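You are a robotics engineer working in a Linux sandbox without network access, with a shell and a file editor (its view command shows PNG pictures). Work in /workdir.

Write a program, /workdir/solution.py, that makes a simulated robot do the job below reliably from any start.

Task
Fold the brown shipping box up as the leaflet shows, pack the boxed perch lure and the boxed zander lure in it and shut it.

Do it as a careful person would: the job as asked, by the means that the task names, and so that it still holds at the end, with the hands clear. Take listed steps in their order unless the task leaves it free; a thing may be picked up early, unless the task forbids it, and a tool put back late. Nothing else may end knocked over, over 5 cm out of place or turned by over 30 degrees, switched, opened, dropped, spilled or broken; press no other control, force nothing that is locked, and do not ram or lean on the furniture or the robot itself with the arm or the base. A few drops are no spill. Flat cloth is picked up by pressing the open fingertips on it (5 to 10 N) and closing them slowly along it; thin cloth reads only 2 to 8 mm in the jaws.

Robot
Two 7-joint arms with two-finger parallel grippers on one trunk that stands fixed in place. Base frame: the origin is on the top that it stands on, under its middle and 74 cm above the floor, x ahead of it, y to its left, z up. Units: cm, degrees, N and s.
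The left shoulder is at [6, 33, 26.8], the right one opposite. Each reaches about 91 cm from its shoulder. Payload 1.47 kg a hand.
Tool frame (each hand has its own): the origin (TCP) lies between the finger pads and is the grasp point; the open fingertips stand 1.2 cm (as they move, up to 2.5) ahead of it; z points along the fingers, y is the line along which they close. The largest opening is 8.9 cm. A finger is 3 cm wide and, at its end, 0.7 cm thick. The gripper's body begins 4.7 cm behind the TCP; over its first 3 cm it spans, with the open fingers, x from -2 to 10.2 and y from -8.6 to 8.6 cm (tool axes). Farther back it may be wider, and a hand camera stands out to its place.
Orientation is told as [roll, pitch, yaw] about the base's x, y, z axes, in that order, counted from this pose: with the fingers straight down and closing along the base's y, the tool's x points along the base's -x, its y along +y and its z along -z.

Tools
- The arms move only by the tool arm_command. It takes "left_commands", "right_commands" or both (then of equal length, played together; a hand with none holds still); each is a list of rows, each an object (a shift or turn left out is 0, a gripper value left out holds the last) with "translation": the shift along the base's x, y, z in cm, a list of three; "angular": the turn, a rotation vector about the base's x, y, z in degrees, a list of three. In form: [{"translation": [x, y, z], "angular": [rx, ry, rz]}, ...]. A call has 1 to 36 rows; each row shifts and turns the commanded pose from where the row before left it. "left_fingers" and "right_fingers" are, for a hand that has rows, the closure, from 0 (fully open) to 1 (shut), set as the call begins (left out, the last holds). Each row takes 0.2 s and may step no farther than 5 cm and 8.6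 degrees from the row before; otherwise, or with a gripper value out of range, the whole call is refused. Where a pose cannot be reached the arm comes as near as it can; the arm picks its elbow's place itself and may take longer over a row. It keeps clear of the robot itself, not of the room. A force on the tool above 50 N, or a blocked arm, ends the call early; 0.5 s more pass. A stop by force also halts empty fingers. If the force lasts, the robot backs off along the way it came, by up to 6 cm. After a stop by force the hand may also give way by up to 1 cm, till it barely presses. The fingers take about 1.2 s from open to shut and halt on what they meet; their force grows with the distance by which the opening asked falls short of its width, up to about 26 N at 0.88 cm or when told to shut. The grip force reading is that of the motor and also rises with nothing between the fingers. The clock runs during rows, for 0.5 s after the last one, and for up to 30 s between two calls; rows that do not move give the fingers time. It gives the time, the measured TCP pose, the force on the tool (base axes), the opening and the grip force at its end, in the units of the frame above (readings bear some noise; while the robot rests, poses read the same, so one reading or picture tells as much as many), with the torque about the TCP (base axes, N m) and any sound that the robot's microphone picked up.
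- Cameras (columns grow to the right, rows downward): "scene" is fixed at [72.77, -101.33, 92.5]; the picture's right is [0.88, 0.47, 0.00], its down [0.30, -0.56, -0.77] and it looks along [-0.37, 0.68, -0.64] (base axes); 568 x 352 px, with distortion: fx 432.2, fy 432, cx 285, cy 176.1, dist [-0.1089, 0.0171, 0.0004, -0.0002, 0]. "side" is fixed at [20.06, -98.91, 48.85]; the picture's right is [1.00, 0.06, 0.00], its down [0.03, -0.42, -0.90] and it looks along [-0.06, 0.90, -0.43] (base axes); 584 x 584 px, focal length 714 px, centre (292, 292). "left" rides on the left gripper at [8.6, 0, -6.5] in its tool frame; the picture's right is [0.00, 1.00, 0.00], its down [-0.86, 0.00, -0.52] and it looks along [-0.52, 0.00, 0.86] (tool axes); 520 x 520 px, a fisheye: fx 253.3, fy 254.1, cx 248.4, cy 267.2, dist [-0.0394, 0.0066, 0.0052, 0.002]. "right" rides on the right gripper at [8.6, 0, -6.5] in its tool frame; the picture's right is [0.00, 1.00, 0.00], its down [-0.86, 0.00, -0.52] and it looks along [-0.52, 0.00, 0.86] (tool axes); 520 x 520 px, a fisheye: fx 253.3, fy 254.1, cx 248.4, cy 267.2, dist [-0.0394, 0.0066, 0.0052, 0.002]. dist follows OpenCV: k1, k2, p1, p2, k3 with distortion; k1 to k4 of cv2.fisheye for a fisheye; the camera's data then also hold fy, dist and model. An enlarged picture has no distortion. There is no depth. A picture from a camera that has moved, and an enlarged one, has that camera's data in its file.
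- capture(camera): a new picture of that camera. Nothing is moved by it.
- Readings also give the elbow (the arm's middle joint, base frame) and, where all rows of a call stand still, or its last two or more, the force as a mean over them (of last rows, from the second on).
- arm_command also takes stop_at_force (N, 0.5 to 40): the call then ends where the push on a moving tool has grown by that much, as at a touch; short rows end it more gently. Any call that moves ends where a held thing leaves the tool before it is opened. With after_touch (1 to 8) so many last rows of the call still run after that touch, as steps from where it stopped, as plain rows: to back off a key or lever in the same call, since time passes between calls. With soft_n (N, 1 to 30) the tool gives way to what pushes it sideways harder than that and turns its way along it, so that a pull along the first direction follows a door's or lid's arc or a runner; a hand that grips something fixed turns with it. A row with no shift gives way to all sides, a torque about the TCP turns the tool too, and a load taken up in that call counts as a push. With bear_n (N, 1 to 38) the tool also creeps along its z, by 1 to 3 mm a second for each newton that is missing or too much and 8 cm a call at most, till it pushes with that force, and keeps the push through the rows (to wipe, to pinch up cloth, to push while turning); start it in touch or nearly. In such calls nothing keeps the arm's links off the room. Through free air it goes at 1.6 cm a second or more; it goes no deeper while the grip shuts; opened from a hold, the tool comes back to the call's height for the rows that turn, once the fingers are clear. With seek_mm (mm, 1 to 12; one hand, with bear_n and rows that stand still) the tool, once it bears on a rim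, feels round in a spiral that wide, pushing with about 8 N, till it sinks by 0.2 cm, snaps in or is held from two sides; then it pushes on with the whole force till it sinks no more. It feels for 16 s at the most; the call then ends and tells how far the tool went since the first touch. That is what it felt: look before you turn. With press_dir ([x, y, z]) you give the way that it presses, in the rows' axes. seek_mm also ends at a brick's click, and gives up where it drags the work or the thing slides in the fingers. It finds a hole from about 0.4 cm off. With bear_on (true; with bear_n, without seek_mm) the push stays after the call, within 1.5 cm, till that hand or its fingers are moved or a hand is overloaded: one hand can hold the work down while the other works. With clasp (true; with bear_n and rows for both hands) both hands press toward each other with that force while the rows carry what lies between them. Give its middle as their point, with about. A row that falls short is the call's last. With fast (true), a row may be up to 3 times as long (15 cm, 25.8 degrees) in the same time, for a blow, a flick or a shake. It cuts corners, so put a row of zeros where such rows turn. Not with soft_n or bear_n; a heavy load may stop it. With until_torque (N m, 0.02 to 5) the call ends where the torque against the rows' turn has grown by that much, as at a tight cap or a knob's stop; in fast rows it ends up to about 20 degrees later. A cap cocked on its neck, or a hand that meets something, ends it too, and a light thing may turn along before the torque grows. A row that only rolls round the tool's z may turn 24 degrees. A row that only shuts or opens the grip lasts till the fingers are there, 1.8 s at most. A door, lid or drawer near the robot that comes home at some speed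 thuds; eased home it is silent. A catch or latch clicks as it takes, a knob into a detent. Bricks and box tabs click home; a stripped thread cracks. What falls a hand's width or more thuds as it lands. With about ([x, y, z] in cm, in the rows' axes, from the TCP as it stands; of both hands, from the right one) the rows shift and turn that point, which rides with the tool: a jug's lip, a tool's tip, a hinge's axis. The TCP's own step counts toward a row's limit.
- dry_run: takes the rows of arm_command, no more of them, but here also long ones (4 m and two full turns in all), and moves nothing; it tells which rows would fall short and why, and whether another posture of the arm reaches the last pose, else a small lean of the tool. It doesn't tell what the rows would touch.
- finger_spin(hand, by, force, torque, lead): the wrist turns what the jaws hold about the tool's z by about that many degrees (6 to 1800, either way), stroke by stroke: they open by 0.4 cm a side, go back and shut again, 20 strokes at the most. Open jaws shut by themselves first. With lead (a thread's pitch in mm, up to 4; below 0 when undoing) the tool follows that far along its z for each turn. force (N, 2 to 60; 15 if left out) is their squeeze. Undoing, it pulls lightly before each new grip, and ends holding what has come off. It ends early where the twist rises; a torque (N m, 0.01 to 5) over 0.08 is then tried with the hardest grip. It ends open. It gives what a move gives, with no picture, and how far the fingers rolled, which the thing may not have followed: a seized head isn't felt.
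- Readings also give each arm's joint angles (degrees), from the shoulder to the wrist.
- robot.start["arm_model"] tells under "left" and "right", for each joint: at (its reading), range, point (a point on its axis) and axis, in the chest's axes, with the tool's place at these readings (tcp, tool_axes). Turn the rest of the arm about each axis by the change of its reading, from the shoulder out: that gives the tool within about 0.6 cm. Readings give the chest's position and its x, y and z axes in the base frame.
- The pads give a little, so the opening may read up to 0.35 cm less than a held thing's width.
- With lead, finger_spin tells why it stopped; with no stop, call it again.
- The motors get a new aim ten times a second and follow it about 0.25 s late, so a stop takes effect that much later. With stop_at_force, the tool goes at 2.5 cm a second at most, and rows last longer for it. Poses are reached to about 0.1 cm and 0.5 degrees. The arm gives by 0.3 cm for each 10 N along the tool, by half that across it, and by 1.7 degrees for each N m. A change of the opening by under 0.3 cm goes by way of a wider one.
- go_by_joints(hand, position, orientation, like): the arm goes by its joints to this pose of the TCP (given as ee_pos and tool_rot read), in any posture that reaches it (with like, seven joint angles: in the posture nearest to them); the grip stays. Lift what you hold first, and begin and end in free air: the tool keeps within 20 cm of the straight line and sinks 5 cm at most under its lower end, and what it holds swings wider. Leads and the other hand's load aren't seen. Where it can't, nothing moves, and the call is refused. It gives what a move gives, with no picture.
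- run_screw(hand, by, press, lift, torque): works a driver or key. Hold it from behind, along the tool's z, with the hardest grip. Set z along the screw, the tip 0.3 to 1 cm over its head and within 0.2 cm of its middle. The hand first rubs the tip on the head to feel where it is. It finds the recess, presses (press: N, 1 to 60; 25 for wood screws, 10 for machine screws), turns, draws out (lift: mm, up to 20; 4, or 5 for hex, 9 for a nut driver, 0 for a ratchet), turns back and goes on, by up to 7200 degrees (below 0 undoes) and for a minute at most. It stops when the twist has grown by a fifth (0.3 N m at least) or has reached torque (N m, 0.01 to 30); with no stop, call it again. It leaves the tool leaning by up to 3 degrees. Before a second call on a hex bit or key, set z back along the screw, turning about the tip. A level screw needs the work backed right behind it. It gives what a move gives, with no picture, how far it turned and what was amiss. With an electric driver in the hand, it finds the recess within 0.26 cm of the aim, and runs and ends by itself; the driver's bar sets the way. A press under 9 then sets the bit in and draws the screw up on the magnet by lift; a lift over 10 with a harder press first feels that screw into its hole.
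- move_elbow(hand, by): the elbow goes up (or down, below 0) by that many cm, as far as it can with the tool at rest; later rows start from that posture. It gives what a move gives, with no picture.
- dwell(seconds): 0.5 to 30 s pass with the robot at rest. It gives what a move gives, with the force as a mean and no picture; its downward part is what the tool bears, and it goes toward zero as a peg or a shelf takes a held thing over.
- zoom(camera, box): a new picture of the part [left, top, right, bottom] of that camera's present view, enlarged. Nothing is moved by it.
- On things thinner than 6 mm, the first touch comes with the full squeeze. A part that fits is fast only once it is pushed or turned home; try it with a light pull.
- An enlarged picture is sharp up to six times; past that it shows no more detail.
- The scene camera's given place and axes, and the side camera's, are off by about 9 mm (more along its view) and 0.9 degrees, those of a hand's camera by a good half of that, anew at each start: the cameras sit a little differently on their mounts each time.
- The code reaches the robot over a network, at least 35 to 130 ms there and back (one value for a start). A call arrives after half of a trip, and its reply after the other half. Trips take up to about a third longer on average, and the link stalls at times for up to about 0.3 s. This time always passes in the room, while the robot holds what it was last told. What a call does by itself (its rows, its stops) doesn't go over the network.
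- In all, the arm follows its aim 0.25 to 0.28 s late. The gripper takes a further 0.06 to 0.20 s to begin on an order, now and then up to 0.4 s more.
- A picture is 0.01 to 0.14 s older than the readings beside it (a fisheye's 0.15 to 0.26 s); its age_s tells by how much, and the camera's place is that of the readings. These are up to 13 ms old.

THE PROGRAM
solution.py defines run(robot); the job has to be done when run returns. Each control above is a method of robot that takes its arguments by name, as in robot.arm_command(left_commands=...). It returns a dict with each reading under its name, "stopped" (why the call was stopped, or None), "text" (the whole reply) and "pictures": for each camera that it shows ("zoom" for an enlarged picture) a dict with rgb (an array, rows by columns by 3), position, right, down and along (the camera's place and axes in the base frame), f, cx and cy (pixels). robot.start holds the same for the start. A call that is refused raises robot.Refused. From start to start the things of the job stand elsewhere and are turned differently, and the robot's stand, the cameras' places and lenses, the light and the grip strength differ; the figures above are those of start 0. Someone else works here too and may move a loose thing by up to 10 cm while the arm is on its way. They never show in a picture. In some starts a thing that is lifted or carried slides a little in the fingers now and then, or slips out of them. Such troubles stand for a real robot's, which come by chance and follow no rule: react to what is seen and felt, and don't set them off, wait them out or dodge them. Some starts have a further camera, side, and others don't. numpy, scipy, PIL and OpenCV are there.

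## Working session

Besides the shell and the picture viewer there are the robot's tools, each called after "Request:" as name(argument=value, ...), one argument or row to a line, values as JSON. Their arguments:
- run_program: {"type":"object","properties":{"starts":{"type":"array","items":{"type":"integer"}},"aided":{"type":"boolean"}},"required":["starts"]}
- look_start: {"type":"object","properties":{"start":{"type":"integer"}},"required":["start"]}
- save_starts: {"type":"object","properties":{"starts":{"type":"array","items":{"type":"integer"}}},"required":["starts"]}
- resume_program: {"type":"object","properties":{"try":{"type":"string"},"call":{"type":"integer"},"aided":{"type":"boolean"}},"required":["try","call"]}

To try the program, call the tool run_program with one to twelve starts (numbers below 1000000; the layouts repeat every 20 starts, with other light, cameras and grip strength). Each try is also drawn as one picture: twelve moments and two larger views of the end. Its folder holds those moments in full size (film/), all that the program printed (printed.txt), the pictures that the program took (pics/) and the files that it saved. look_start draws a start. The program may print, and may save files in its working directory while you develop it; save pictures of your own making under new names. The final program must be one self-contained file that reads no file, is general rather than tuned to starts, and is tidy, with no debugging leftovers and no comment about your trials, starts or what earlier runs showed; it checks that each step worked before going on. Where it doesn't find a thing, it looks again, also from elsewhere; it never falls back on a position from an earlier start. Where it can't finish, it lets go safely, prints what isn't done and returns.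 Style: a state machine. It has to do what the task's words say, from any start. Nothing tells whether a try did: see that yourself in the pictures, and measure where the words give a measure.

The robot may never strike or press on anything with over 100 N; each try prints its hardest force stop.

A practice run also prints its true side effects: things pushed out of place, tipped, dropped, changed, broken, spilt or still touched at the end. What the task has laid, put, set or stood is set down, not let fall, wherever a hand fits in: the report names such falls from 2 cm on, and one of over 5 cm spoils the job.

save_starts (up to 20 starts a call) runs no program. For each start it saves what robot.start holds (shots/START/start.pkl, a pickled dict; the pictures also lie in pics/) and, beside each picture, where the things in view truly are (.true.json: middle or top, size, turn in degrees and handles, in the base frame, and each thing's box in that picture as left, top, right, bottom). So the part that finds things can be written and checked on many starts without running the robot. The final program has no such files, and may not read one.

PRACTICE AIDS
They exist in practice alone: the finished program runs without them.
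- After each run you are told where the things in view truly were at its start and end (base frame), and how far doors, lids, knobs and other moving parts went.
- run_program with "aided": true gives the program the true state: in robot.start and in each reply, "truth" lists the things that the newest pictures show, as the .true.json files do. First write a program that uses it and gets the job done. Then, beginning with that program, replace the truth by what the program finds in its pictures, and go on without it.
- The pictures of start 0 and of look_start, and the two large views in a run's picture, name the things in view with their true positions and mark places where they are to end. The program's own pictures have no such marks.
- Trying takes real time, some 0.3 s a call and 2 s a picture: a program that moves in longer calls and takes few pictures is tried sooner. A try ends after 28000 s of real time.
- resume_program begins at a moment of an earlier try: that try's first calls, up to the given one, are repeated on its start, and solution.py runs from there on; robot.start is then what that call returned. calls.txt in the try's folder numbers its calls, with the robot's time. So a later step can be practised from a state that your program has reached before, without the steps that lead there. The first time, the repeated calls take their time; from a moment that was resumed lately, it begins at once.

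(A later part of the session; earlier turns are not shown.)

```bash
cd /workdir/dev/src; cat h_planner.py
```

```text
# ---------------------------------------------------------------- planning

# The room that a plan leaves, in cm: the least that is reckoned with, what a flipped wrist counts as, and what is liked.
ENOUGH, FLIPPED, ROOMY = 0.7, 1.2, 1.25


class Rehearsal:
    """A crew that only notes the poses that a recipe goes through and the spots that need the table under them."""

    def __init__(self, thing):
        self.thing, self.moments, self.spots = thing, [], []

    def angle(self, panel):
        return self.thing.angles.get(panel, 0)

    def begin(self, *poses, opening=0, helper_opening=0):
        self.moments, self.openings = [np.array(poses)], (opening, helper_opening if len(poses) > 1 else WIDEST)

    def move(self, ways, **_):
        self.moments += side_by_side([ways.get(role, [pose]) for role, pose in zip((WORKER, HELPER), self.moments[-1])])

    def work(self, *poses, opening=None, **options):
        return self.move({WORKER: poses}, opening=None if opening is None else {WORKER: opening}, **options)

    def lower(self, role, pose):
        if self.move({role: [pose]}, step=1, stop_at_force=6):
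            raise Setback('a hand met something on its way down')

    def hold(self, pose, force):
        self.lower(HELPER, backed(pose, 0.9))
        self.land(HELPER, pose, force)
        self.stands_on(pose)

    def land(self, role, pose, force):
        self.move({role: [pose]})

    def pinch(self, pose, thinnest, thickest):
        self.work(pose, opening=0, rest=4)

    def let_up(self, pose):
        self.move({HELPER: [backed(pose)]})

    def stands_on(self, pose):
        self.spots.append(position(backed(pose, -tip_ahead(0))))

    def wait(self, seconds):
        pass

    def push(self, direction):
        return np.inf

    def shortfall(self):
        return np.zeros(3)


def rehearse(recipe, thing):
    rehearsal = Rehearsal(thing)
    recipe(rehearsal)
    rehearsal.moments = thinned(filled_in(rehearsal.moments * (1 + (len(rehearsal.moments) == 1)), 2, 6), 2, 6)
    return rehearsal


@dataclass
class Plan:
    """A recipe with its hands (worker first) and, for each, the posture, pose and opening to begin with."""
    recipe: object
    hands: tuple
    joints: tuple
    poses: tuple
    openings: tuple
    ways: np.ndarray
    score: float


class Planner:
    """Finds hands and postures for a recipe, and places where the box leaves room for the next steps."""
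    STYLES = vec((0, 1), (18, 1), (36, 1), (12, -1), (36, -1))

    def __init__(self, hands, room):
        self.hands, self.room = hands, room
        self.posts = np.minimum(stand_distance(MAP), stand_distance(MAP + 10 * Z))
        self.failed, self.shunned = [], []
        self.places, self.known = None, {}

    def lay_grid(self, yaw):
        """The places that the box may be brought to; what is found out about them is kept."""
        self.places, self.known = block(range(3, 46, 3), range(-27, 28, 3), yaw + np.arange(0, 360, 10)), {}

    def arm_room(self, hand, joints, picking=False):
        balls = arm_balls(hand, joints)
        gaps = self.room.distance(balls, picking & (np.arange(len(BALLS)) >= len(BALLS) - 2)) - RADIUS
        rooms = [joint_room(joints), own_room(balls), gaps[..., 1:].min(-1)]
        if picking:
            jaws = jaw_balls(tool_pose(hand, joints), WIDEST)
            rooms += [np.minimum(stand_distance(jaws) - 1.5, self.room.to_box(jaws) - 2.5).min(-1),
                      (self.room.to_box(balls) - RADIUS - 1).min(-1)]
        return np.min(rooms, 0), balls

    def support(self, poses, spots):
        return (-on_map(self.room.off_table, apply(poses, vec(*spots))) - 2).min(-1) if spots else np.full(poses.shape[:-2], 9.)

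    def parking(self, hand):
        """Postures out of the way, with the camera on the middle of the table."""
        poses = np.array([finger(vec(x, y * SIDE[hand], z), unit(vec(ahead, SIDE[hand], 0)))
                          for x, y, z, ahead in ((36, 29, 26, 0.5), (36, 33, 33, -1), (44, 32, 33, 0.5), (30, 33, 52, 0.5), (35, 22, 36, 2))])
        joints = np.concatenate([joints_for(hand, poses, swivel, 1) for swivel in (15, 40)])
        return joints[self.arm_room(hand, joints)[0] > 0]

    def plans(self, recipe, thing, workers=tuple(SIDE), needed=0., loaded=None):
        """All plans for a recipe with the thing where it lies; `loaded` gives a worker's postures before or after, with a lure."""
        rehearsal = rehearse(recipe, thing)
        ways = (thing.pose @ rehearsal.moments).swapaxes(0, 1)
        for worker in workers if self.support(thing.pose, rehearsal.spots) >= needed else ():
            hands = (worker, OTHER[worker])
            second = self.tracks(hands[1], ways[1] if len(ways) > 1 else None, False, needed)
            first = self.tracks(worker, ways[0], thing.shape is CARD, needed, loaded and loaded[worker]) if second else []
            for (joints, balls, merit), (others, other_balls, other_merit) in itertools.product(first, second):
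                room = mutual_room(balls, other_balls, len(ways) > 1).min()
                if room > needed:
                    poses = (ways[0, 0], ways[1, 0] if len(ways) > 1 else tool_pose(hands[1], others))
                    score = np.interp(room, (0, 3, 12), (0, 3, 3 + 0.6 * (len(ways) == 1))) + merit + other_merit
                    yield Plan(recipe, hands, (joints, others), poses, rehearsal.openings, ways, score)

    def cast(self, recipes, *terms, **named_terms):
        """The best plan for any of the recipes, or None; the first recipe with a good one is taken."""
        plans = []
        for recipe in recipes:
            plans += self.plans(recipe, *terms, **named_terms)
            if any(plan.score > (5 if len(plan.ways) > 1 else 7.5) for plan in plans):
                break
        return max(plans, key=lambda plan: plan.score, default=None)

    def plan(self, step, box, needed=0.):
        return self.cast(step.recipes, box, step.hands, needed) if self.suits(step, box, box.place) else None

    def straight_pick(self, step, lure, box):
        """A plan to pick a lure up such that the hand can go on to set it into the box."""
        loaded = {hand: [plan.joints[0] for recipe in step.recipes for plan in self.plans(recipe, box, [hand], 0.4)] for hand in SIDE}
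        return self.cast(either_way(pick_case, grip=GRIPS[0]), lure, [hand for hand in SIDE if loaded[hand]], 0.8, loaded)

    def awkward_pick(self, step, lure, box):
        """A plan to pick a lure up by any grip and a spot to set it down on, from where it can go straight into the box."""
        spots = list(itertools.islice((spot for spot in self.free_spots(lure, box)[:200] if self.straight_pick(step, spot, box)), 25))
        for needed, grip, hand in itertools.product((0.8, 0), GRIPS, SIDE):
            picks = either_way(pick_case, grip=grip)
            for spot in spots if self.cast(picks, lure, [hand], needed) else ():
                puts = [plan.joints[0] for recipe in either_way(put_case, grip=grip) for plan in self.plans(recipe, spot, [hand], needed + 0.2)]
                plan = puts and self.cast(picks, lure, [hand], needed, {hand: puts})
                if plan:
                    return plan, spot
        return None, None

    def free_spots(self, lure, box):
        """The lure at places on the bare table, first those that have room round them and are near the box."""
        places = block(range(14, 50, 4), range(-48, 49, 4), range(0, 180, 45))
        outline = apply(placed(places), block((-8, -4, 0, 4, 8), (-7, 0, 7), [0]))
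        others = [signed_distance(box.footprint()), self.room.low, self.room.tall - 4, self.room.walls, self.posts - 2, -self.room.off_table + 3]
        room = on_map(np.min(others, 0), outline).min(1)
        cost = length((places - box.place)[:, :2]) + length((places - lure.place)[:, :2]) / 2 - 4 * np.minimum(room, 4)
        return [replace(lure, place=places[n], level=0) for n in np.argsort(cost) if room[n] > 0.5]

    def tracks(self, hand, way, picking, needed, loaded=None):
        """The first postures from which a hand gets through a way (or stands by), each with its balls along it and a merit."""
        joints = self.parking(hand) if way is None else postures(hand, way[0])
        shunned = np.reshape([posture for arm, posture in self.shunned if arm == hand], (-1, 7))
        joints = joints[(self.arm_room(hand, joints)[0] > needed) & (length(joints[:, None] - shunned) > 12).all(1)]
        if loaded and len(joints):
            joints = joints[stays_level(hand, joints, loaded)]
        if not len(joints):
            return []
        joints = joints[:, None] if way is None else follow(hand, joints, way)
        room, balls = self.arm_room(hand, joints, picking)
        room, first = np.minimum(room, steadiness(joints)).min(1), joints[:, 0]
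        room = np.minimum(room, np.where(first[:, 5] > 0, 3, FLIPPED))
        merit = room - (first[:, 5] < 0) - length(first - self.hands.joints(hand)) / 200
        return list(zip(first[room > needed], balls[room > needed], merit[room > needed]))

    def sweep(self, hand, way, poses):
        """Roughly, for each style of posture and each pose of the box: the room that an arm has on a way, and its balls."""
        style, pose = np.indices((len(self.STYLES), len(poses))).reshape(2, -1)
        room, live = np.where(self.STYLES[style, 1] > 0, 3, FLIPPED), np.arange(len(pose))
        balls, before = np.zeros((len(pose), len(way), len(BALLS), 3), np.float32), np.full((len(pose), 7), np.nan)
        for n, tool in enumerate(way):
            if n and np.allclose(tool, way[n - 1]):
                balls[live, n] = balls[live, n - 1]
                continue
            joints = joints_for(hand, poses[pose[live]] @ tool, *self.STYLES[style[live]].T)
            steady = ~(np.abs(joints - before[live]) > 90).any(1)
            before[live], room[live] = joints, np.min([room[live], joint_room(joints) * steady, steadiness(joints)], 0)
            live = live[room[live] > ENOUGH]
            own, balls[live, n] = self.arm_room(hand, before[live])
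            room[live] = np.minimum(room[live], own)
            live = live[room[live] > ENOUGH]
        return room.reshape(len(self.STYLES), -1), balls.reshape(len(self.STYLES), len(poses), *balls.shape[1:])

    def estimate(self, name, recipes, box, numbers, workers=tuple(SIDE)):
        """Roughly, the room (up to 3 cm) that the best of the recipes leaves with the box at these places of the grid."""
        known = self.known.setdefault((name, *workers), np.full(len(self.places), np.nan))
        new = numbers[np.isnan(known[numbers])]
        best, poses = np.full(len(new), ENOUGH), placed(self.places[new])
        for recipe, worker in itertools.product(recipes if len(new) else [], workers):
            rehearsal = rehearse(recipe, box)
            ways = thinned(rehearsal.moments, 7, 25).swapaxes(0, 1)
            room, live, balls = self.support(poses, rehearsal.spots)[None], np.arange(len(new)), None
            for hand, way in list(zip((worker, OTHER[worker]), ways))[::-1]:
                hopeful = (room.max(0) > best[live]) & (best[live] < 2)
                room, live, others = room[:, hopeful], live[hopeful], None if balls is None else balls[:, hopeful]
                if not len(live):
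                    break
                own, balls = self.sweep(hand, way, poses[live])
                room = np.minimum(room[:, None], own)
                if others is not None:
                    a, b, n = np.nonzero(room > best[live])
                    room[a, b, n] = np.minimum(room[a, b, n], mutual_room(others[a, n], balls[b, n], True).min(-1))
                room = room.max(0)
            best[live] = np.maximum(best[live], room.max(0))
        known[new] = best * (best > ENOUGH)
        return known[numbers]

    def box_room(self, box, places):
        """How clear the box is of everything at each place, and how far its flat parts reach under the robot's feet."""
        local, poses = box.shape.surface(box.angles, 3.5)[0], placed(places)
        points, now = apply(poses, local), apply(box.pose, local)
        posts = on_map(self.posts, points)
        room = np.minimum(on_map(np.minimum(self.room.tall, self.room.low), points) - 1.5, np.where(local[:, 2] > 1, posts - 2, 9))
        room = np.minimum(room, on_map(self.room.walls, points) - min(on_map(self.room.walls, now).min(), 2)).min(1)
        return np.minimum(room, self.support(poses, [(0, 7, 0), (-3, -2, 0), (3, -2, 0)]) - 1), np.maximum(0.5 - posts.min(1), 0)

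    def suits(self, step, box, places):
        """Whether at each place the step has not failed twice and the panels that it raises are free of the robot's feet.

        The open lid must also leave a hand room at the board.
        """
        before, after = (BLANK.surface(angles, 3.5)[0] for angles in (box.angles, {**box.angles, **step.leaves}))
        raised = np.concatenate([before, after])[np.tile(length(after - before) > 1, 2)]
        free = on_map(self.posts, apply(placed(places), raised)).min(-1, initial=9) > 1
        if step.lure:
            free &= on_map(self.room.low, apply(placed(places), before[before[:, 2] > 5])).min(-1) > 3.5
        near = [(length((places - place)[..., :2]) < radius) & (np.abs(wrap((places - place)[..., 2])) < 4 * radius)
                for name, place, radius in self.failed if name == step.name]
        return free & (np.sum(near, 0) < 2)

    def gains(self, stages, box, numbers, needed):
        """For these places of the grid, how many of the next steps seem to fit there, with a little extra for spare room."""
        gain, live = np.zeros(len(numbers)), np.arange(len(numbers))
        for stage in stages:
            rooms = np.zeros((len(stage), len(live)))
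            for room, step in zip(rooms, stage):
                suited = self.suits(step, box, self.places[numbers[live]])
                room[suited] = self.estimate(step.name, step.recipes, box, numbers[live[suited]], step.hands)
            gain[live] += ((rooms > needed) * (0.55 + 0.15 * rooms)).sum(0)
            live = live[(rooms > needed).all(0)]
            box = box.changed(**{panel: angle for step in stage for panel, angle in step.leaves.items()})
            if not len(live):
                break
        return gain

    def relocation(self, stages, box, needed):
        """A plan that takes the box toward a place with room for the next steps, where it leaves it and whether that is the goal."""
        grips = {panel: [finger(vec(x, y, 3.1), way * along) for way in (1, -1)] for panel, x, y, along in
                 (('inner wall', 0, -6.3, X), ('right side', 9.4, 0, Y), ('left side', -9.4, 0, Y)) if 75 < box.angles.get(panel, 0) < 105}
        if not grips and np.abs(wrap(self.places[:, 2] - box.place[2])).min() > 2:
            self.lay_grid(box.place[2])
        places = self.places
        start = np.argmin(length(wrap(places - box.place)))
        room, under = self.box_room(box, places)
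        passable = room > min(room[start], 0) - 0.3
        if grips:
            passable[passable] = np.max([self.estimate(panel, [partial(stand_by, pose=grip) for grip in poses], box, np.flatnonzero(passable))
                                         for panel, poses in grips.items()], 0) > 0
        else:
            passable &= places[:, 2] == places[start, 2]
        toll = 1 + np.maximum(3 - room, 0) ** 2 / 2 + under
        passable[start] = True
        costs, _ = cheapest_ways(places, np.where(passable, toll, np.inf), start)
        goals = np.flatnonzero(np.isfinite(costs) & (room > 0) & (length(wrap(places - box.place)) > 1))
        gains = self.gains(stages, box, goals, needed + 0.3)
        for goal in goals[np.argsort(0.006 * costs[goals] + 0.3 * under[goals] - gains - 100 * (gains > 0))][:min(40, (gains > 0).sum())]:
            if not any(self.plan(step, box.changed(places[goal]), max(needed, 0.5)) for step in stages[0]):
                continue
            for _ in range(4):
                costs, before = cheapest_ways(places, np.where(passable, toll, np.inf), start)
                if not np.isfinite(costs[goal]):
                    break
                way = [goal]
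                while way[0] != start and before[way[0]] != start:
                    way.insert(0, before[way[0]])
                for count in sorted({math.ceil(min(len(way), 99 if grips else 4) * share) for share in (1, 0.8, 0.6, 0.45, 0.3, 0.15)})[::-1]:
                    plan = self.cast(self.shoves(box, places[way[:count]], grips), box)
                    if plan:
                        return plan, places[way[count - 1]], count == len(way)
                passable[way[0]] = way[0] == start
        return None

    @staticmethod
    def shoves(box, places, grips):
        """The recipes that take the box through these places."""
        way = np.linalg.inv(box.pose) @ placed(places)
        if grips:
            return [partial(slide_box, grip=grip, way=way) for poses in grips.values() for grip in poses]
        offset = position(way[-1])
        return [partial(drag_blank, press=finger(vec(x, y, 0.3) - offset * (1 / DRAG_SHARE - 1) / 2, out), offset=offset)
                for x, y in ((0, 0), (0, 10), (0, -10), (9, 0), (-9, 0), (0, 19)) for out in (X, Y, -X, -Y)]


def cheapest_ways(places, toll, start):
    """Dijkstra's search over a grid of places that wraps round in yaw; a toll per place weighs the way through it."""
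    shape = [len(np.unique(axis)) for axis in places.T]
    numbers = np.pad(np.arange(len(places)).reshape(shape), ((1, 1), (1, 1), (0, 0)), mode='edge')
    here = np.arange(len(places))
    pairs = np.unique(np.concatenate([np.column_stack([here, np.roll(numbers, step, (0, 1, 2))[1:-1, 1:-1].ravel()])
                                      for step in itertools.product((-1, 0, 1), repeat=3)]), axis=0)
    a, b = pairs[np.isfinite(toll[pairs]).all(1) & (pairs[:, 0] != pairs[:, 1])].T
    weights = length(wrap(places[a] - places[b]) * (1, 1, 0.2)) * (toll[a] + toll[b]) / 2
    return dijkstra(sparse.csr_matrix((weights, (a, b)), (len(places),) * 2), indices=start, return_predecessors=True)
```

```bash
cd /workdir/dev/src; cat i_job.py
```

```text
# ---------------------------------------------------------------- the job

class Crew(Rehearsal):
    """Plays a recipe with the robot's hands."""

    def __init__(self, job, plan, thing):
        super().__init__(thing)
        self.job, self.hands = job, job.hands
        self.hand = dict(zip((WORKER, HELPER), plan.hands))
        self.asked = None

    def begin(self, *poses, **openings):
        self.move({role: [pose] for role, pose in zip(self.hand, poses)}, step=1.5)

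    def move(self, ways, opening=None, **options):
        self.asked = next(iter(ways.values()))[-1]
        return self.hands.move({self.hand[role]: self.thing.pose @ np.array(way) for role, way in ways.items()},
                               opening={self.hand[role]: width for role, width in (opening or {}).items()}, **options)

    def hold(self, pose, force):
        super().hold(pose, force)
        self.job.confirm(self.thing, self.hand[WORKER])

    def land(self, role, pose, force):
        self.move({role: [backed(pose, -0.6)]}, step=0.15, stop_at_force=2)
        self.bear(role, force, rest=7, bear_on=True)
        if self.hands.force(self.hand[role])[2] < force / 2:
            raise Setback('the finger found nothing to bear on')

    def bear(self, role, force, **options):
        hand = self.hand[role]
        self.hands.move({hand: [self.hands.aim[hand]]}, bear_n=force, press_dir=[0, 0, -1], **options)

    def pinch(self, pose, thinnest, thickest):
        """Card gives way slowly, so jaws that stand too wide are given time."""
        super().pinch(pose, thinnest, thickest)
        for _ in range(8):
            if self.hands.opening(self.hand[WORKER]) > thickest:
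                self.wait(1.5)
        if not thinnest < self.hands.opening(self.hand[WORKER]) < thickest:
            raise Setback('the jaws did not close on what they should')

    def let_up(self, pose):
        self.bear(HELPER, 5, rest=4)
        super().let_up(pose)

    def wait(self, seconds):
        self.hands.wait(seconds)

    def push(self, direction):
        return self.hands.force(self.hand[WORKER]) @ self.thing.pose[:3, :3] @ direction

    def shortfall(self):
        return position(np.linalg.inv(self.thing.pose) @ self.hands.aim[self.hand[WORKER]]) - position(self.asked)


TABLE = Thing('table', BOARD, np.zeros(3))
SURVEY = [((33, 19, 29), (1, 0, 0), 0), ((30, 15, 29), (-0.9, -0.44, 0), -28)]


class Job:
    """The state machine: each state is a method that returns the next one."""

    def __init__(self, robot):
        self.hands = Hands(robot)
        self.room = Room(self.hands)
        self.eyes = Eyes(self.hands)
        self.planner = Planner(self.hands, self.room)
        self.stages, self.step, self.plan = stages(), None, None
        self.box, self.board, self.arrived = None, None, False
        self.lures, self.packed = {}, set()
        self.seen, self.carrier, self.grip, self.spot, self.postures = False, None, None, None, {}
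        self.tries, self.looks, self.searches = Counter(), 0, 0

    def run(self):
        state = self.survey
        while state:
            try:
                self.room.enter(self.box)
                state = state()
            except Setback as setback:
                print(f'Setback: {setback}.')
                self.planner.shunned += [(hand, self.postures[hand]) for hand in setback.hands]
                self.room.walls -= 2 * isinstance(setback, Bump)
                state = self.recover
            except Stuck as reason:
                print(f'Cannot go on: {reason}.')
                state = self.finish

    def count(self, what, limit):
        self.tries[what] += 1
        if self.tries[what] > limit:
            raise Stuck(f'too many tries to {what}')

    def is_done(self, step):
        if step.lure:
            return step.lure in self.packed
        return step.sound in self.hands.heard and all(low <= self.box.angles.get(panel, 0) <= high
                                                      for panel, (low, high) in step.limits.items())

    def left_to_do(self):
        stages = [[step for step in stage if not (self.box and self.is_done(step))] for stage in self.stages]
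        return [stage for stage in stages if stage]

    # ------------------------------------------------------------ states

    def survey(self):
        """Looks the table over with both hands and finds the blank, the board, the leaflet and the table's edge."""
        self.count('survey the table', 3)
        pictures = []
        for point, out, lean in SURVEY:
            left, right = (finger(vec(*point) * (1, side, 1), unit(vec(*out) * (1, side, 1)), lean) for side in (1, -1))
            self.approach(self.planner.cast([partial(stand_by, pose=left, helper=right)], TABLE, ['left']))
            pictures += self.eyes.look()
        box = self.eyes.calibrate(pictures)
        board = box and self.eyes.best(self.eyes.search(Thing('box', BOARD), pictures, ~box.footprint(1)), pictures, 0)
        if not board:
            raise Setback('the blank and the board were not both found')
        self.box, self.board = box, board
        for name in ('perch', 'zander'):
            guess = Thing(name, CARD, board.place, BOARD_TOP)
            self.lures[name] = self.eyes.find(guess, pictures) or guess
        chart(self.room, self.eyes, pictures, self.box, self.board)
        self.planner.lay_grid(self.box.place[2])
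        return self.choose

    def choose(self):
        """Picks the next step that can be done with the box where it is."""
        stages = self.left_to_do()
        if not stages:
            return self.finish
        self.step = stages[0][0]
        if self.carrier:
            self.plan = self.carrying(self.step.recipes, self.box) if self.grip == GRIPS[0] else None
            return self.put if self.plan else self.set_aside
        if self.step.lure and not self.seen:
            return self.find_lure
        if self.step.lure and self.planner.straight_pick(self.step, self.lures[self.step.lure], self.box):
            return self.pick
        for needed in (0.4 if self.arrived else ROOMY, 0):
            options = [(self.planner.plan(step, self.box, needed), step) for step in stages[0]]
            self.plan, self.step = max(options, key=lambda option: option[0].score if option[0] else -np.inf)
            if self.plan:
                self.arrived = False
                return self.pick if self.step.lure else self.fold
            relocation = self.planner.relocation(stages, self.box, ROOMY * bool(needed))
            if relocation:
                return partial(self.relocate, *relocation)
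        raise Stuck('there is no place for the box where the arms can do the next step')

    def relocate(self, plan, place, last):
        self.count('move the box', 30)
        self.step = None
        plan.recipe(self.prepare(plan, self.box))
        self.box.place, self.arrived = place, last
        return self.examine

    def fold(self):
        self.count(self.step.name, 7)
        self.plan.recipe(self.prepare(self.plan, self.box))
        self.box.angles.update(self.step.leaves)
        return self.examine

    def examine(self):
        """Finds the box again and measures the panels of the step just tried."""
        pictures = self.eyes.look()
        box, states = self.eyes.find(self.box, pictures), self.step and self.step.states
        if box is None and states:
            box = self.eyes.find(self.eyes.measure(self.box, pictures, states)[0], pictures)
        if box is None:
            return self.look_again
        self.box = box
        if states:
            self.box, lead = self.eyes.measure(box, pictures, states)
            if self.looks < 2 and lead < (3 if self.is_done(self.step) else 8):
                self.box = box
                return self.look_again
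            self.report(self.step)
        self.step, self.looks = None, 0
        return self.choose

    def look_again(self):
        self.looks += 1
        if self.looks > 8:
            raise Stuck('the box is nowhere to be seen')
        self.view(self.box)
        return self.examine

    def find_lure(self):
        """Looks where the lure was last and, in between, in the box, on the board and all over the table."""
        lure = self.lures[self.step.lure]
        self.count(f'find the {lure.name} lure', 45)
        grid = block((8, 32, 56), range(-60, 61, 24), [0])
        grid = sorted(grid[on_map(self.room.off_table, grid) < 3], key=lambda place: length((place - lure.place)[:2]))
        places = [lure.place, self.box.place, *grid[:2], self.board.place, *grid[2:]]
        guess = lure.changed(places[self.searches // 2 % len(places)]) if self.searches % 2 else lure
        self.searches += 1
        return partial(self.check_lure, guess) if self.view(guess) else self.find_lure

    def check_lure(self, guess=None):
        """Tells whether the lure lies in the box and, if it does not, how it can be picked up."""
        pictures, last = self.eyes.look(), replace(self.lures[self.step.lure], behind=self.box)
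        lure = last if last.share_inside() > 0.95 and self.eyes.mottled(last, pictures) else self.eyes.find(last, pictures)
        if lure is None and guess:
            lure = self.eyes.best(self.eyes.search_card(last.changed(guess.place), pictures), pictures)
        if lure is None:
            return self.find_lure
        lure.level = BOARD_TOP if BOARD.covers(0, apply(np.linalg.inv(self.board.pose), position(lure.pose)[None]))[0] else 0.35
        self.lures[lure.name] = lure
        inside = lure.share_inside() > 0.95
        self.room.low = signed_distance(self.board.footprint() | lure.footprint(1) & ~inside)
        if inside:
            self.packed.add(lure.name)
            self.report(self.step)
            self.searches = 0
            return self.choose
        picks = {hand: self.planner.cast(either_way(pick_case, grip=GRIPS[0]), lure, [hand], ROOMY) for hand in SIDE}
        self.step.hands, self.seen = [hand for hand in SIDE if picks[hand]] or SIDE, True
        return self.choose

    def pick(self):
        """Picks the lure up, if need be with a grip that serves only to bring it into better reach."""
        self.count(self.step.name, 10)
        lure = self.lures[self.step.lure]
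        lure.behind = self.box
        plan, self.spot = self.planner.straight_pick(self.step, lure, self.box), None
        if plan is None:
            plan, self.spot = self.planner.awkward_pick(self.step, lure, self.box)
        if plan is None:
            self.planner.failed += [(self.step.name, self.box.place, 9)] * 2
            return self.choose
        crew = self.prepare(plan, lure)
        self.carrier, self.grip = plan.hands[0], plan.recipe.keywords['grip']
        plan.recipe(crew)
        return self.choose

    def put(self):
        """Looks how far the lure has slid in the fingers, and sets it down in the box."""
        crew = self.prepare(self.plan, self.box)
        held = self.held()
        seen = self.eyes.fit(held, self.eyes.look(self.carrier), reaches=(2.5, 1.5, 0.7, 0.4))
        slid = (position(seen.pose) - position(held.pose)) @ self.box.pose[:3, 0]
        if abs(slid) > 2.8:
            return self.set_aside
        self.plan.recipe(crew, slid=np.clip(slid, -1.2, 1.2))
        self.let_go()
        return self.check_lure

    def set_aside(self, anywhere=False):
        """Sets the lure down on the table, at a spot from where it can go straight into the box."""
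        lure = self.lures[self.step.lure]
        for spot in filter(None, [self.spot, *self.planner.free_spots(lure, self.box)[:150:2], lure]):
            plan = self.carrying(either_way(put_case, grip=self.grip), spot)
            if plan and (anywhere or spot is lure or self.planner.straight_pick(self.step, spot, self.box)):
                self.approach(plan)
                plan.recipe(Crew(self, plan, spot))
                self.let_go()
                return self.check_lure
        raise Stuck(f'there is no place to set the {lure.name} lure down')

    def recover(self):
        """Lifts the hands, notes whether a lure is still held and looks at the box anew."""
        self.count('recover', 30)
        self.hands.wait(0.5)
        if self.carrier and abs(self.hands.opening(self.carrier) - CASE[1]) > 0.4:
            self.let_go()
        self.seen = False
        self.withdraw()
        return self.examine if self.box else self.survey

    def finish(self):
        try:
            if self.carrier:
                self.step = self.left_to_do()[0][0]
                self.set_aside(anywhere=True)
            self.withdraw()
        except (Setback, Stuck) as setback:
            print(f'The hands could not be cleared: {setback}.')
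        left = [step.name for stage in self.left_to_do() for step in stage]
        print(f'Not done: {"; ".join(left)}.' if left else 'The box is folded, packed and shut.')

    # ------------------------------------------------------------ what the states share

    def report(self, step):
        print(f'{"Done" if self.is_done(step) else "Not done yet"}: {step.name}.')
        if self.is_done(step):
            self.planner.shunned.clear()
        else:
            self.planner.failed.append((step.name, self.box.place, 4))

    def carrying(self, recipes, thing):
        return self.planner.cast(recipes, thing, [self.carrier], loaded={self.carrier: [self.hands.joints(self.carrier)]})

    def held(self):
        """The lure where it would be if it sat in the fingers as gripped."""
        pose = self.hands.pose(self.carrier) @ np.linalg.inv(case_grip(1, self.grip))
        yaw = math.degrees(math.atan2(pose[1, 0], pose[0, 0]))
        return Thing(self.left_to_do()[0][0].lure, CARD, vec(*pose[:2, 3], yaw), pose[2, 3])

    def let_go(self):
        """Notes that the lure has left the hand, under which it is to be looked for."""
        lure = self.held()
        self.lures[lure.name] = replace(lure, level=0.35)
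        self.carrier, self.seen, self.searches = None, False, 0

    def withdraw(self):
        """Lifts the hands, last the one that holds the box down."""
        for hand in sorted(SIDE, key=lambda hand: self.hands.force(hand)[2]):
            pose = self.hands.aim[hand] = self.hands.pose(hand)
            if hand != self.carrier and 0.15 < self.hands.opening(hand) < CASE[1] + 0.4:
                self.hands.open({hand: self.hands.opening(hand) + 2})
            for _ in range(8 * (pose[2, 3] < 16)):
                with suppress(OutOfReach):
                    self.hands.move({hand: [shift((17 - pose[2, 3]) * Z) @ pose]}, step=1.2)
                    break

    def view(self, thing):
        """Brings a hand's camera over a thing, each time from another side; tells whether it could."""
        self.tries['views'] += 1
        workers = [hand for hand in SIDE if hand != self.carrier]
        for offsets, turned in itertools.product(((2, -5), (9, -13)), (0, 45, -45, 90)):
            outs = [turn(Z, 70 * self.tries['views'] + turned + side)[:3, 0] for side in (0, 180)]
            recipes = [partial(stand_by, pose=finger(offset * out + 20 * Z, out)) for offset in offsets for out in outs]
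            plan = self.planner.cast(recipes, thing, workers, 0.5)
            if plan:
                self.approach(plan)
                return True
        return False

    def confirm(self, thing, *cameras):
        """Takes a last look before a thing is touched."""
        pictures = self.eyes.look(*cameras)
        if cameras and self.eyes.quality(thing, pictures)[1] < 30:
            return
        found = self.eyes.find(thing, pictures)
        if found is None or length((found.place - thing.place)[:2]) > 20:
            raise Setback(f'the {thing.name} is not to be seen')
        change = wrap(found.place - thing.place)
        distance = length(change * (1, 1, 0.3))
        thing.place = thing.place + change * (0.6 if distance < 0.6 else 1)
        if distance > 2:
            raise Setback(f'the {thing.name} has moved')

    def prepare(self, plan, thing):
        """Brings the hands to where a plan begins, checks that it can be played and gives the crew to play it."""
        self.approach(plan)
        self.hands.check_reach(dict(zip(plan.hands, plan.ways)))
        self.confirm(thing)
        return Crew(self, plan, thing)

    def approach(self, plan):
        """Takes both hands to where a plan begins, one after the other, parking them first if they are in each other's way."""
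        if plan is None:
            raise Setback('the arms cannot reach there')
        self.postures = dict(zip(plan.hands, plan.joints))
        widths = {hand: width for hand, width in zip(plan.hands, plan.openings) if hand != self.carrier}
        balked = [hand for hand, _ in self.planner.shunned[-1:]]
        goals = sorted(zip(plan.hands, plan.joints, plan.poses), key=lambda goal: goal[0] in balked)
        parks = [(hand, joints, None) for hand in SIDE if hand != self.carrier for joints in self.planner.parking(hand)[::2]]
        detours = [[]] + [[park] for park in parks] + [[a, b] for a, b in itertools.permutations(parks, 2) if a[0] != b[0]]
        way = cache(lambda hand, *joints: self.way(hand, *np.array(joints)))
        for detour, order in itertools.product(detours, (goals, goals[::-1])):
            at, legs = {hand: self.hands.joints(hand) for hand in SIDE}, []
            for n, (hand, joints, pose) in enumerate(detour + order):
                if np.abs(joints - at[hand]).max() < 1.5:
                    continue
                if n <= len(detour) and mutual_room(arm_balls(hand, joints), arm_balls(OTHER[hand], at[OTHER[hand]]), False) < 0:
                    break
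                waypoints = way(hand, *map(tuple, (at[hand], joints, at[OTHER[hand]])))
                if waypoints is None:
                    break
                legs.append((hand, waypoints, pose))
                at[hand] = joints
            else:
                self.hands.open({hand: min(width, self.hands.opening(hand)) for hand, width in widths.items()})
                for leg in legs:
                    travel(self.hands, *leg)
                return self.hands.open(widths)
        raise NoWay(plan.hands)

    def way(self, hand, start, goal, other_joints):
        """Joint waypoints for an arm, or None. A lure is carried as low as can be."""
        for ceiling in (15, 20, 26) if hand == self.carrier else ():
            waypoints = route(start, goal, partial(self.clearance, hand, other_joints, ceiling), partial(levelled, hand, ceiling - 2))
            if waypoints:
                return waypoints
        return route(start, goal, partial(self.clearance, hand, other_joints, None))

    def clearance(self, hand, other_joints, ceiling, joints):
        """How clear an arm on its way is of the room, the table, the other arm and the box.

        Under a `ceiling` the hand also has to stay level and over the table.
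        """
        room, balls = self.planner.arm_room(hand, joints)
        tool = tool_pose(hand, joints)
        small = jaw_balls(tool, self.hands.opening(hand))
        if hand == self.carrier:
            small = np.concatenate([small, apply(tool @ np.linalg.inv(case_grip(1, self.grip)), block((-6, -2, 2, 6), (-1, 1), [1]))], -2)
        low = np.concatenate([balls[..., WRIST_AND_HAND, :], small], -2)
        gaps = np.minimum(low[..., 2] - 3.5, self.room.to_box(low) - 2) - np.r_[RADIUS[WRIST_AND_HAND], [2] * small.shape[-2]]
        rooms = [room, gaps.min(-1), self.room.distance(small).min(-1) - 2,
                 mutual_room(balls, arm_balls(OTHER[hand], other_joints), False) - 1.5]
        if ceiling:
            rooms += [ceiling - tool[..., 2, 3], 20 * (-0.93 - tool[..., 2, 2] - self.grip[1] / 250), -3 - on_map(self.room.off_table, position(tool))]
        return np.stack(rooms, -1)


def run(robot):
    Job(robot).run()
```

```bash
cd /workdir/dev/src; cat f_survey.py; cat ../lg.sh ../sm.sh ../build.sh ../hook.py; ls /workdir/runs | tail -20
```

```text
# ---------------------------------------------------------------- mapping the table

# How far the walls are from the table's free end and free edge, less a margin.
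TABLE_LENGTH, TABLE_DEPTH = 116.5, 75


def disc(radius):
    return cv2.getStructuringElement(cv2.MORPH_ELLIPSE, (2 * radius + 1,) * 2)


def hull(cells):
    result = np.zeros(MAP_SHAPE, np.uint8)
    if cells.any():
        cv2.fillConvexPoly(result, cv2.convexHull(np.argwhere(cells)[:, ::-1].astype(np.int32)), 1)
    return result > 0


def map_table(eyes, pictures, things, walled):
    """The bare table is the patch of its own colour round the robot's feet.

    The wall at one end looks much like it, and a lamp tints the other end.
    """
    outward = -walled * MAP[..., 1]
    bare = ndimage.binary_opening(eyes.evidence('table', pictures, 0, np.clip(outward / 400, 0, 0.15)) > 0.3, disc(1)) & (outward > -46)
    feet = segment_distance(MAP, SHOULDER['left'] * (1, 1, 0), SHOULDER['right'] * (1, 1, 0)) < 6
    labels = ndimage.label(bare | feet | things)[0]
    return (labels == labels[feet][0]) & (bare | feet)


def map_leaflet(pictures, free):
    """The leaflet stands on, or hides, the largest patch of cells that the pictures show as covered with print."""
    printed = np.zeros(MAP_SHAPE, bool)
    for picture in pictures:
        lines = cv2.dilate(cv2.morphologyEx(picture.bright, cv2.MORPH_BLACKHAT, disc(3)), disc(2))
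        values, shown = picture.at(lines * cv2.erode(picture.clear, disc(4), borderValue=0), MAP)
        printed |= shown & free & (values > 0.17)
    labels, count = ndimage.label(ndimage.binary_dilation(printed, disc(5)))
    sizes = np.bincount(labels[printed], minlength=count + 1)
    return ndimage.binary_dilation(hull(printed & (labels == sizes.argmax()) & (sizes.max() > 60)), np.ones((1, 7)))


def chart(room, eyes, pictures, box, board):
    """Enters the table's edge, the leaflet, the board, the walls and the shelves into the room's maps.

    Walls run along the table's rear and along the end where the board lies. At the other end, shelves stand beside its rear half.
    """
    things, walled = box.footprint(3) | board.footprint(3), np.sign(board.place[1])
    frontward, outward = walled * MAP[..., 0], -walled * MAP[..., 1]
    bare = map_table(eyes, pictures, things, walled)
    end = np.percentile(np.where(bare, outward, 0).max(1)[bare.any(1)], 70)
    table = hull(bare & (outward <= end) | board.footprint())
    feet = np.min([length((MAP - shoulder)[..., :2]) for shoulder in SHOULDER.values()], 0) < 11
    room.off_table = signed_distance(table)
    middle = ndimage.binary_erosion(table, disc(2)) & (np.abs(MAP[..., 1]) < 44)
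    room.tall = signed_distance(map_leaflet(pictures, middle & ~things & ~feet))
    room.low, room.leaning = signed_distance(board.footprint()), -0.42 * walled * X
    rearward = frontward[table].max() - frontward
    shelves = (outward > max(end - 1, 38)) & (rearward > 43)
    corner = np.max(-outward[room.low < 0])
    wall = max(room.span[int(walled < 0)], np.clip(TABLE_LENGTH - end, corner + 1, corner + 6))
    room.enclose(*(wall, 65)[::int(walled)], shelves | (rearward > TABLE_DEPTH))
#!/bin/bash
# lg.sh run from to
awk -v a=$2 -v b=$3 '$1+0>=a && $1+0<=b' /workdir/runs/$1/log.txt | grep -v " dwe" | sed 's/  */ /g; s/\[ /[/g; s/ \]/]/g' | cut -c1-${4:-210}
#!/bin/bash
# sm.sh runprefix : short summary of each log
for d in /workdir/runs/$1*; do echo "== $(basename $d) $(tail -1 $d/log.txt | cut -c1-10)"; grep -E "Setback|Not done|Cannot|CRASH|LOST|OFF|REFUSED|Traceback|leant|The box" $d/log.txt | sed 's/  */ /g' | cut -c1-${2:-170}; grep " look" $d/log.txt | tail -1 | sed 's/  */ /g'; done
#!/bin/bash
cd /workdir; python3 - "$@" <<'P'
import sys,glob
open('solution.py','w').write('\n\n'.join(open(f).read().strip('\n')+'\n' for f in sorted(glob.glob('dev/src/*.py'))+sys.argv[1:]))
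P
python3 -m py_compile solution.py && wc -l solution.py
import pickle, time, os
np.set_printoptions(precision=1, suppress=True, linewidth=200)
CHEAT = False
NAMES = {'lid flap': 'flap', 'right lid wing': 'right wing', 'left lid wing': 'left wing'}
def short(n): return n if n in ('lid', 'flap') else ''.join(w[0] for w in n.split())
class Spy:
    def __init__(s, robot):
        s.r, s.start, s.Refused, s.truth, s.n, s.job, s.clock = robot, robot.start, robot.Refused, {}, 0, None, 0
        s.log = open('log.txt', 'w'); s.note(robot.start); s.last = robot.start; s.looks = 0; s.frame = np.eye(4)
    def note(s, r):
        s.clock = r.get('clock', s.clock)
        for t in r.get('truth') or []:
            n = t['name'].replace('brown shipping box ', ''); s.truth[NAMES.get(n, n)] = t
    def say(s, *a): print(f'{s.n:3d} {s.clock:5.0f}', *a, file=s.log, flush=True)
    def angles(s): return {n: t['now'] for n, t in s.truth.items() if 'now' in t}
    def place(s, n='brown shipping box'): t = s.truth[n]; return vec(*t['centre'][:2], t['yaw'])
    def __getattr__(s, tool):
        def call(**k):
            before = s.last
            try: r = getattr(s.r, tool)(**k)
            except s.Refused as e: s.n += 1; s.say(tool, 'REFUSED', e, *[f'{a}={np.round(v, 1).tolist()}' for a, v in k.items() if a in ('position', 'orientation', 'like')]); s.refused = k; raise
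            s.n += 1; s.note(r)
            if tool in ('arm_command', 'go_by_joints', 'dwell'):
                hs = [h for h in SIDE if h + '_commands' in k or k.get('hand') == h or tool == 'dwell']; out = ''
                frame = np.linalg.inv(s.frame); s.last = r
                for h in SIDE:
                    F = frame[:3, :3] @ vec(*r[h + '_force']); pose = shift(vec(*r[h + '_ee_pos']))
                    pose[:3, :3] = Rotation.from_euler('xyz', r[h + '_tool_rot'], degrees=True).as_matrix(); o = float(np.clip(r[h + '_opening'], 0, 8.9))
                    tip = position(frame @ backed(pose @ FINGERS_DOWN, -tip_ahead(o)))
                    if h in hs and tool != 'dwell' or length(F) > 2.5: out += f' {h[0]}{"*" * (h in hs)} tip{tip} F{F} o{o:.1f}'
                    if tool == 'arm_command' and h in hs:
                        q0, q1 = vec(*before[h + '_joint angles']), vec(*r[h + '_joint angles']); way = [tool_pose(h, q0)]
                        for row in k[h + '_commands']: way.append(moved(way[-1], vec(*row['translation']), vec(*row.get('angular', [0, 0, 0]))))
                        if r['stopped']: way = [way[0], tool_pose(h, q1)]
                        dev = np.abs(follow(h, q0[None], way[::3] + way[-1:])[0, -1] - q1).max()
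                        if dev > 6: out += f' DEV{dev:.0f} q{np.round(q1).astype(int)} mutual{ball_gaps(arm_balls(h, q0), arm_balls(OTHER[h], vec(*r[OTHER[h] + "_joint angles"])), slice(0, 12)).min():.1f}'
                    if tool == 'go_by_joints' and h in hs: out += f' q{np.round(r[h + "_joint angles"]).astype(int)} dq{np.abs(vec(*r[h + "_joint angles"]) - k["like"]).max():.0f}'
                extra = [l for l in r['text'].split('\n') if not l.startswith(('left_', 'right_', 'chest', 'clock', 'truth')) and len(l) < 400 and l.strip()]
                s.say(tool[:3], *[f'{a}={k[a]}' for a in ('stop_at_force', 'bear_n') if a in k], out, r.get('heard') or '', *[e[:150] for e in extra[:4] if 'allow a turn' not in e] * (bool(r['stopped']) and 'as was asked' not in r['stopped'] or 'reach' in r['text']), '(touch)' * ('as was asked' in str(r['stopped'])))
            if tool == 'dry_run' and 'fall short' in r['text']: s.say('dry_run', r['text'][:500])
            return r
        return call
def watched(robot):
    spy = Spy(robot); job = spy.job = Job(spy); look, measure, prepare, find = job.eyes.look, job.eyes.measure, job.prepare, job.eyes.find
    def state():
        lures = ' '.join(f'{n[0]}{np.round(spy.truth[k]["centre"], 1).tolist()}{spy.truth[k]["yaw"]:.0f}' for n in ('perch', 'zander') if (k := f'boxed {n} lure') in spy.truth and job.step and job.step.lure)
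        return f'{spy.place()} ' + ' '.join(f'{short(n)}={a:.0f}' for n, a in sorted(spy.angles().items()) if abs(a) > 1.5) + ' ' + lures if 'brown shipping box' in spy.truth else ''
    def my_look(*cameras):
        P = look(*cameras); spy.looks += 1
        shots = [(p.hand, {k: (cv2.imencode('.png', np.asarray(v))[1] if k == 'rgb' else v) for k, v in p.shot.items()}) for p in P]
        pickle.dump(dict(shots=shots, reading={k: v for k, v in job.hands.reading.items() if k != 'pictures'}, truth=dict(spy.truth), errors=dict(job.eyes.errors), colour=job.eyes.table_colour,
                         box=job.box and (job.box.place, dict(job.box.angles)), step=job.step and job.step.name, call=spy.n, carrier=job.carrier), open(f'look{spy.looks:03d}.pkl', 'wb'))
        spy.say(f'look{spy.looks}', state()); return P
    def my_measure(thing, P, states):
        got, lead = measure(thing, P, states); true = spy.angles(); off = max(abs(got.angles[n] - true.get(n, got.angles[n])) for n in states[0])
        line = 'measure ' + ' '.join(f'{short(n)} {got.angles[n]:.0f}/{true.get(n, np.nan):.0f}' for n in states[0]) + f' lead {lead:.0f}' + ' OFF' * bool(off > 8); spy.say(line)
        if off > 8: print('   ', line)
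        return got, lead
    def my_find(thing, P):
        got = find(thing, P); n = 'brown shipping box' if thing.shape is BLANK else f'boxed {thing.name} lure'
        if n not in spy.truth: spy.say('find', thing.name, got and got.place, 'no truth'); return got
        true = replace(thing, place=spy.place(n), level=0 if thing.shape is BLANK else spy.truth[n]['centre'][2] - 1)
        if got is None: spy.say('LOST', thing.name, 'true quality %.2f %d' % job.eyes.quality(true, P)); bad = True
        else:
            e = wrap(got.place - true.place); e[2] = e[2] if thing.shape is BLANK else (e[2] + 90) % 180 - 90; bad = length(e[:2]) > .6 or abs(e[2]) > 3
            spy.say('track', thing.name, 'moved', wrap(got.place - thing.place), 'error', e, f'{got.level - true.level:.1f}', 'quality %.2f %d' % job.eyes.quality(got, P), 'BIG' * bool(length(e[:2]) > .4 or abs(e[2]) > 1.6))
        if CHEAT and bad and thing.shape is CARD:
            spy.say('CHEATED'); true.place[2] = thing.place[2] + (true.place[2] - thing.place[2] + 90) % 180 - 90; return true
        return got
    def my_prepare(plan, thing):
        if plan:
            f = getattr(plan.recipe, 'func', plan.recipe).__name__
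            rank = [i for i, r in enumerate(job.step.recipes) if r is plan.recipe] if job.step else ''
            line = f'PLAY {f} {job.step.name if job.step else ""} {rank} {plan.hands[0]} {"".join("!" if j[5] < 0 else "." for j in plan.joints)} at {thing.place} score {plan.score:.1f} cpu {time.process_time():.0f}'
            spy.say(line); spy.frame = thing.pose
        return prepare(plan, thing)
    job.eyes.look, job.eyes.measure, job.prepare, job.eyes.find = my_look, my_measure, my_prepare, my_find
    if spy.clock > 5:
        search = job.eyes.search
        for c in ('left', 'right', 'scene'): job.hands.call('capture', camera=c)
        job.withdraw()
        def my_search(thing, *a): return search(thing.changed(**spy.angles()) if thing.shape is BLANK and job.box is None else thing, *a)
        job.eyes.search = my_search; job.hands.heard = 'click' * (spy.angles().get('wall top', 0) > 79)
        job.packed = {n for n in ('perch', 'zander') if f'boxed {n} lure' in spy.truth and length(spy.place(f'boxed {n} lure')[:2] - spy.place()[:2]) < 6}
    global print
    plain = print
    def print(*a, **k):
        if 'file' in k: return plain(*a, **k)
        if not str(a[0]).startswith('Done'): plain(spy.n, str(a[0])[:130], *a[1:])
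        if str(a[0]).startswith(('Setback', 'Not', 'Cannot', 'The')): spy.say(*a)
    return spy, job
LIMIT = 8
def ADJUST(job): pass
def run(robot):
    spy, job = watched(robot); count = job.count; ADJUST(job)
    def limited(what, limit):
        if job.tries['recover'] + len(job.planner.failed) >= LIMIT: raise Stuck('dev limit')
        count(what, limit)
    job.count = limited
    try: job.run(); job.eyes.look()
    except Exception:
        import traceback; spy.say(traceback.format_exc()); print('CRASH', traceback.format_exc()[-500:])
065_start20
065_start23
065_start29
065_start37
066_start24
066_start26
066_start27
066_start28
066_start29
066_start31
066_start32
066_start36
067_start45
067_start50
067_start53
067_start54
067_start55
067_start56
067_start58
067_start59
```

```bash
cd /workdir/dev; ./lg.sh 067_start50 440 470 330; echo; ./lg.sh 067_start50 52 66 300; cat /workdir/runs/067_start50/printed.txt | tail -30 | cut -c1-400; ls /workdir/runs/067_start50 | grep -v look
```

```text
440 921 arm r* tip[7.4 22.5 3.1] F[0.5 -0.5 -0.6] o0.3 
441 923 arm r* tip[7.4 22.5 3.2] F[0.5 0.2 0.] o3.6 
442 925 arm r* tip[7.3 22.6 14.1] F[0.1 0.4 -0.6] o3.6 
445 926 look53 [17.7 -15. -84.] fw=90 iw=97 lbe=87 lfe=90 ls=90 lw=92 rbe=88 rfe=90 rs=90 wt=82 
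445 926 track box moved [-0.4 -0.1 -0.2] error [-0.1 -0.1 -0.6] -0.0 quality 0.92 254 
445 926 PLAY slide_box right .. at [17.6 -15.1 275.4] score 6.4 cpu 84
446 930 go_ r* tip[-9.4 0. 12.1] F[0.3 -0.2 -0.3] o3.6 q[8 -54 58 155 47 69 25] dq0 
450 931 look54 [17.7 -15. -84.] fw=90 iw=97 lbe=87 lfe=90 ls=90 lw=92 rbe=88 rfe=90 rs=90 wt=82 
450 931 track box moved [0. -0. 0.] error [-0.1 -0.2 -0.6] -0.0 quality 0.92 238 
451 932 arm r* tip[-9.4 -0. 12.1] F[-0. 0.6 -0.3] o3.6 
452 937 arm stop_at_force=6 r* tip[-9.3 -0.1 3.1] F[-0. -0.1 0.3] o3.6 
453 939 arm r* tip[-9.4 -0.1 3.1] F[-0.5 -0.4 1.] o0.3 
454 942 arm r* tip[-8.2 -4.3 3.1] F[-0.3 -0.4 -0.1] o0.3 
455 944 arm r* tip[-8.2 -4.3 3.1] F[-0.7 -0. -0.4] o3.6 
456 946 arm r* tip[-8. -4.6 12.1] F[0.4 0.3 0.1] o3.6 the right upper arm leant on something, up to 78 N hardest press of base, trunk or arm so far: 77 N stops so far: 2, the hardest at 57 N 
456 946 Setback: stopped in row 4 (right hand): the arm was blocked (upper arm on something outside); the commanded pose is now the measured one.
458 950 arm r* tip[-8. -4.7 12.4] F[-0.2 0.5 0.9] o5.6 
459 951 arm r* tip[-8. -4.7 14.8] F[-0.2 -0.6 0.5] o5.6 
462 952 look55 [18.1 -14.9 -55.] fw=90 iw=97 lbe=87 lfe=90 ls=90 lw=92 rbe=88 rfe=90 rs=90 wt=82 
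462 952 track box moved [0.4 0.1 29.7] error [-0.1 -0.2 0.] -0.0 quality 0.92 273 
462 952 PLAY slide_box left .. at [18. -15.1 305.] score 7.9 cpu 87
463 958 arm l* tip[-20.6 35.2 36.] F[-0.5 -0.9 0.2] o3.6 
464 960 go_ r* tip[15.5 10. 36.3] F[1.4 0.1 -0.2] o5.6 q[-1 -33 15 120 8 92 38] dq1 
465 962 go_ l* tip[-1.3 2.5 19.4] F[-0.9 -0.7 0.3] o3.6 q[55 8 19 109 0 70 77] dq1 
466 964 go_ l* tip[9.3 0.1 12.2] F[-0.3 -0.8 -0.8] o3.6 q[72 26 1 96 -1 58 108] dq1 
467 966 arm r* tip[15.4 10. 37.2] F[0.7 0.3 0.5] o8.9 

 52 105 arm stop_at_force=2 l* tip[-2.5 0.1 0.7] F[0.5 -0.4 1.1] o0.0 (touch)
 53 107 arm bear_n=22 l* tip[-2.5 0.1 0.6] F[6.1 4.3 20.3] o0.0 
 55 108 look8 [20.8 6.5 85.] 
 55 108 track box moved [-0. -0. 0.1] error [-0.1 0.1 -0.3] -0.0 quality 0.93 113 
 56 113 arm stop_at_force=6 l tip[-2.5 0.1 0.6] F[6.8 2.8 23.4] o0.0 r* tip[17.8 0.1 0.8] F[-0.3 -0.1 -0.2] o0.0 
 57 116 arm stop_at_force=2 l tip[-2.5 0.1 0.6] F[6.4 3. 22.6] o0.0 r* tip[17.9 0.1 0.1] F[0. -0.5 0.7] o0.0 (touch)
 58 118 arm l tip[-2.5 0.1 0.6] F[5.8 3.5 22.9] o0.0 r* tip[16.9 0.1 0.1] F[2.3 -0.6 1.6] o0.0 
 59 119 arm r* tip[16.7 0.1 0.1] F[-0.8 0.9 1.3] o0.0 stops so far: 1, the hardest at 57 N stopped in row 3 (left hand): the force on the tool passed its limit at 57 N (the readings are from after the stop); the commanded pose is now the mea 
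 59 119 Setback: stopped in row 3 (left hand): the force on the tool passed its limit at 57 N (the readings are from after the stop); the commanded pose is now the measured one.
 61 123 arm l tip[-2.7 -0. 0.6] F[1. -0.2 3.5] o0.0 r* tip[16.7 0.2 14.6] F[-0.4 -0.3 -0.7] o0.0 
 62 126 arm l* tip[-2.7 0. 14.6] F[0.4 -0.2 -0.1] o0.0 
 65 127 look9 [20.9 6.3 85.] 
 65 127 track box moved [0.1 -0.3 0.1] error [-0.2 0. -0.3] -0.0 quality 0.81 260 
 65 127 measure rs -1/0 lead 82
 65 127 Not done yet: raise the right side.
 65 127 PLAY drag_blank right .. at [20.7 6.3 84.7] score 8.7 cpu 21
 66 135 go_ r* tip[-33.8 -18.4 26.] F[0.3 0.1 0.2] o0.0 q[-14 -37 16 139 10 77 61] dq0 
59 Setback: stopped in row 3 (left hand): the force on the tool passed its limit at 57 N (the readings are from after the stop); the 
65 Not done yet: raise the right side.
337     measure fw 50/51 wt 48/57 iw 35/26 lead 62 OFF
456 Setback: stopped in row 4 (right hand): the arm was blocked (upper arm on something outside); the commanded pose is now the measur
629 Setback: the left arm cannot go there.
701 The box is folded, packed and shut.
calls.txt
film
film.png
log.txt
pics
printed.txt
solution.py
```

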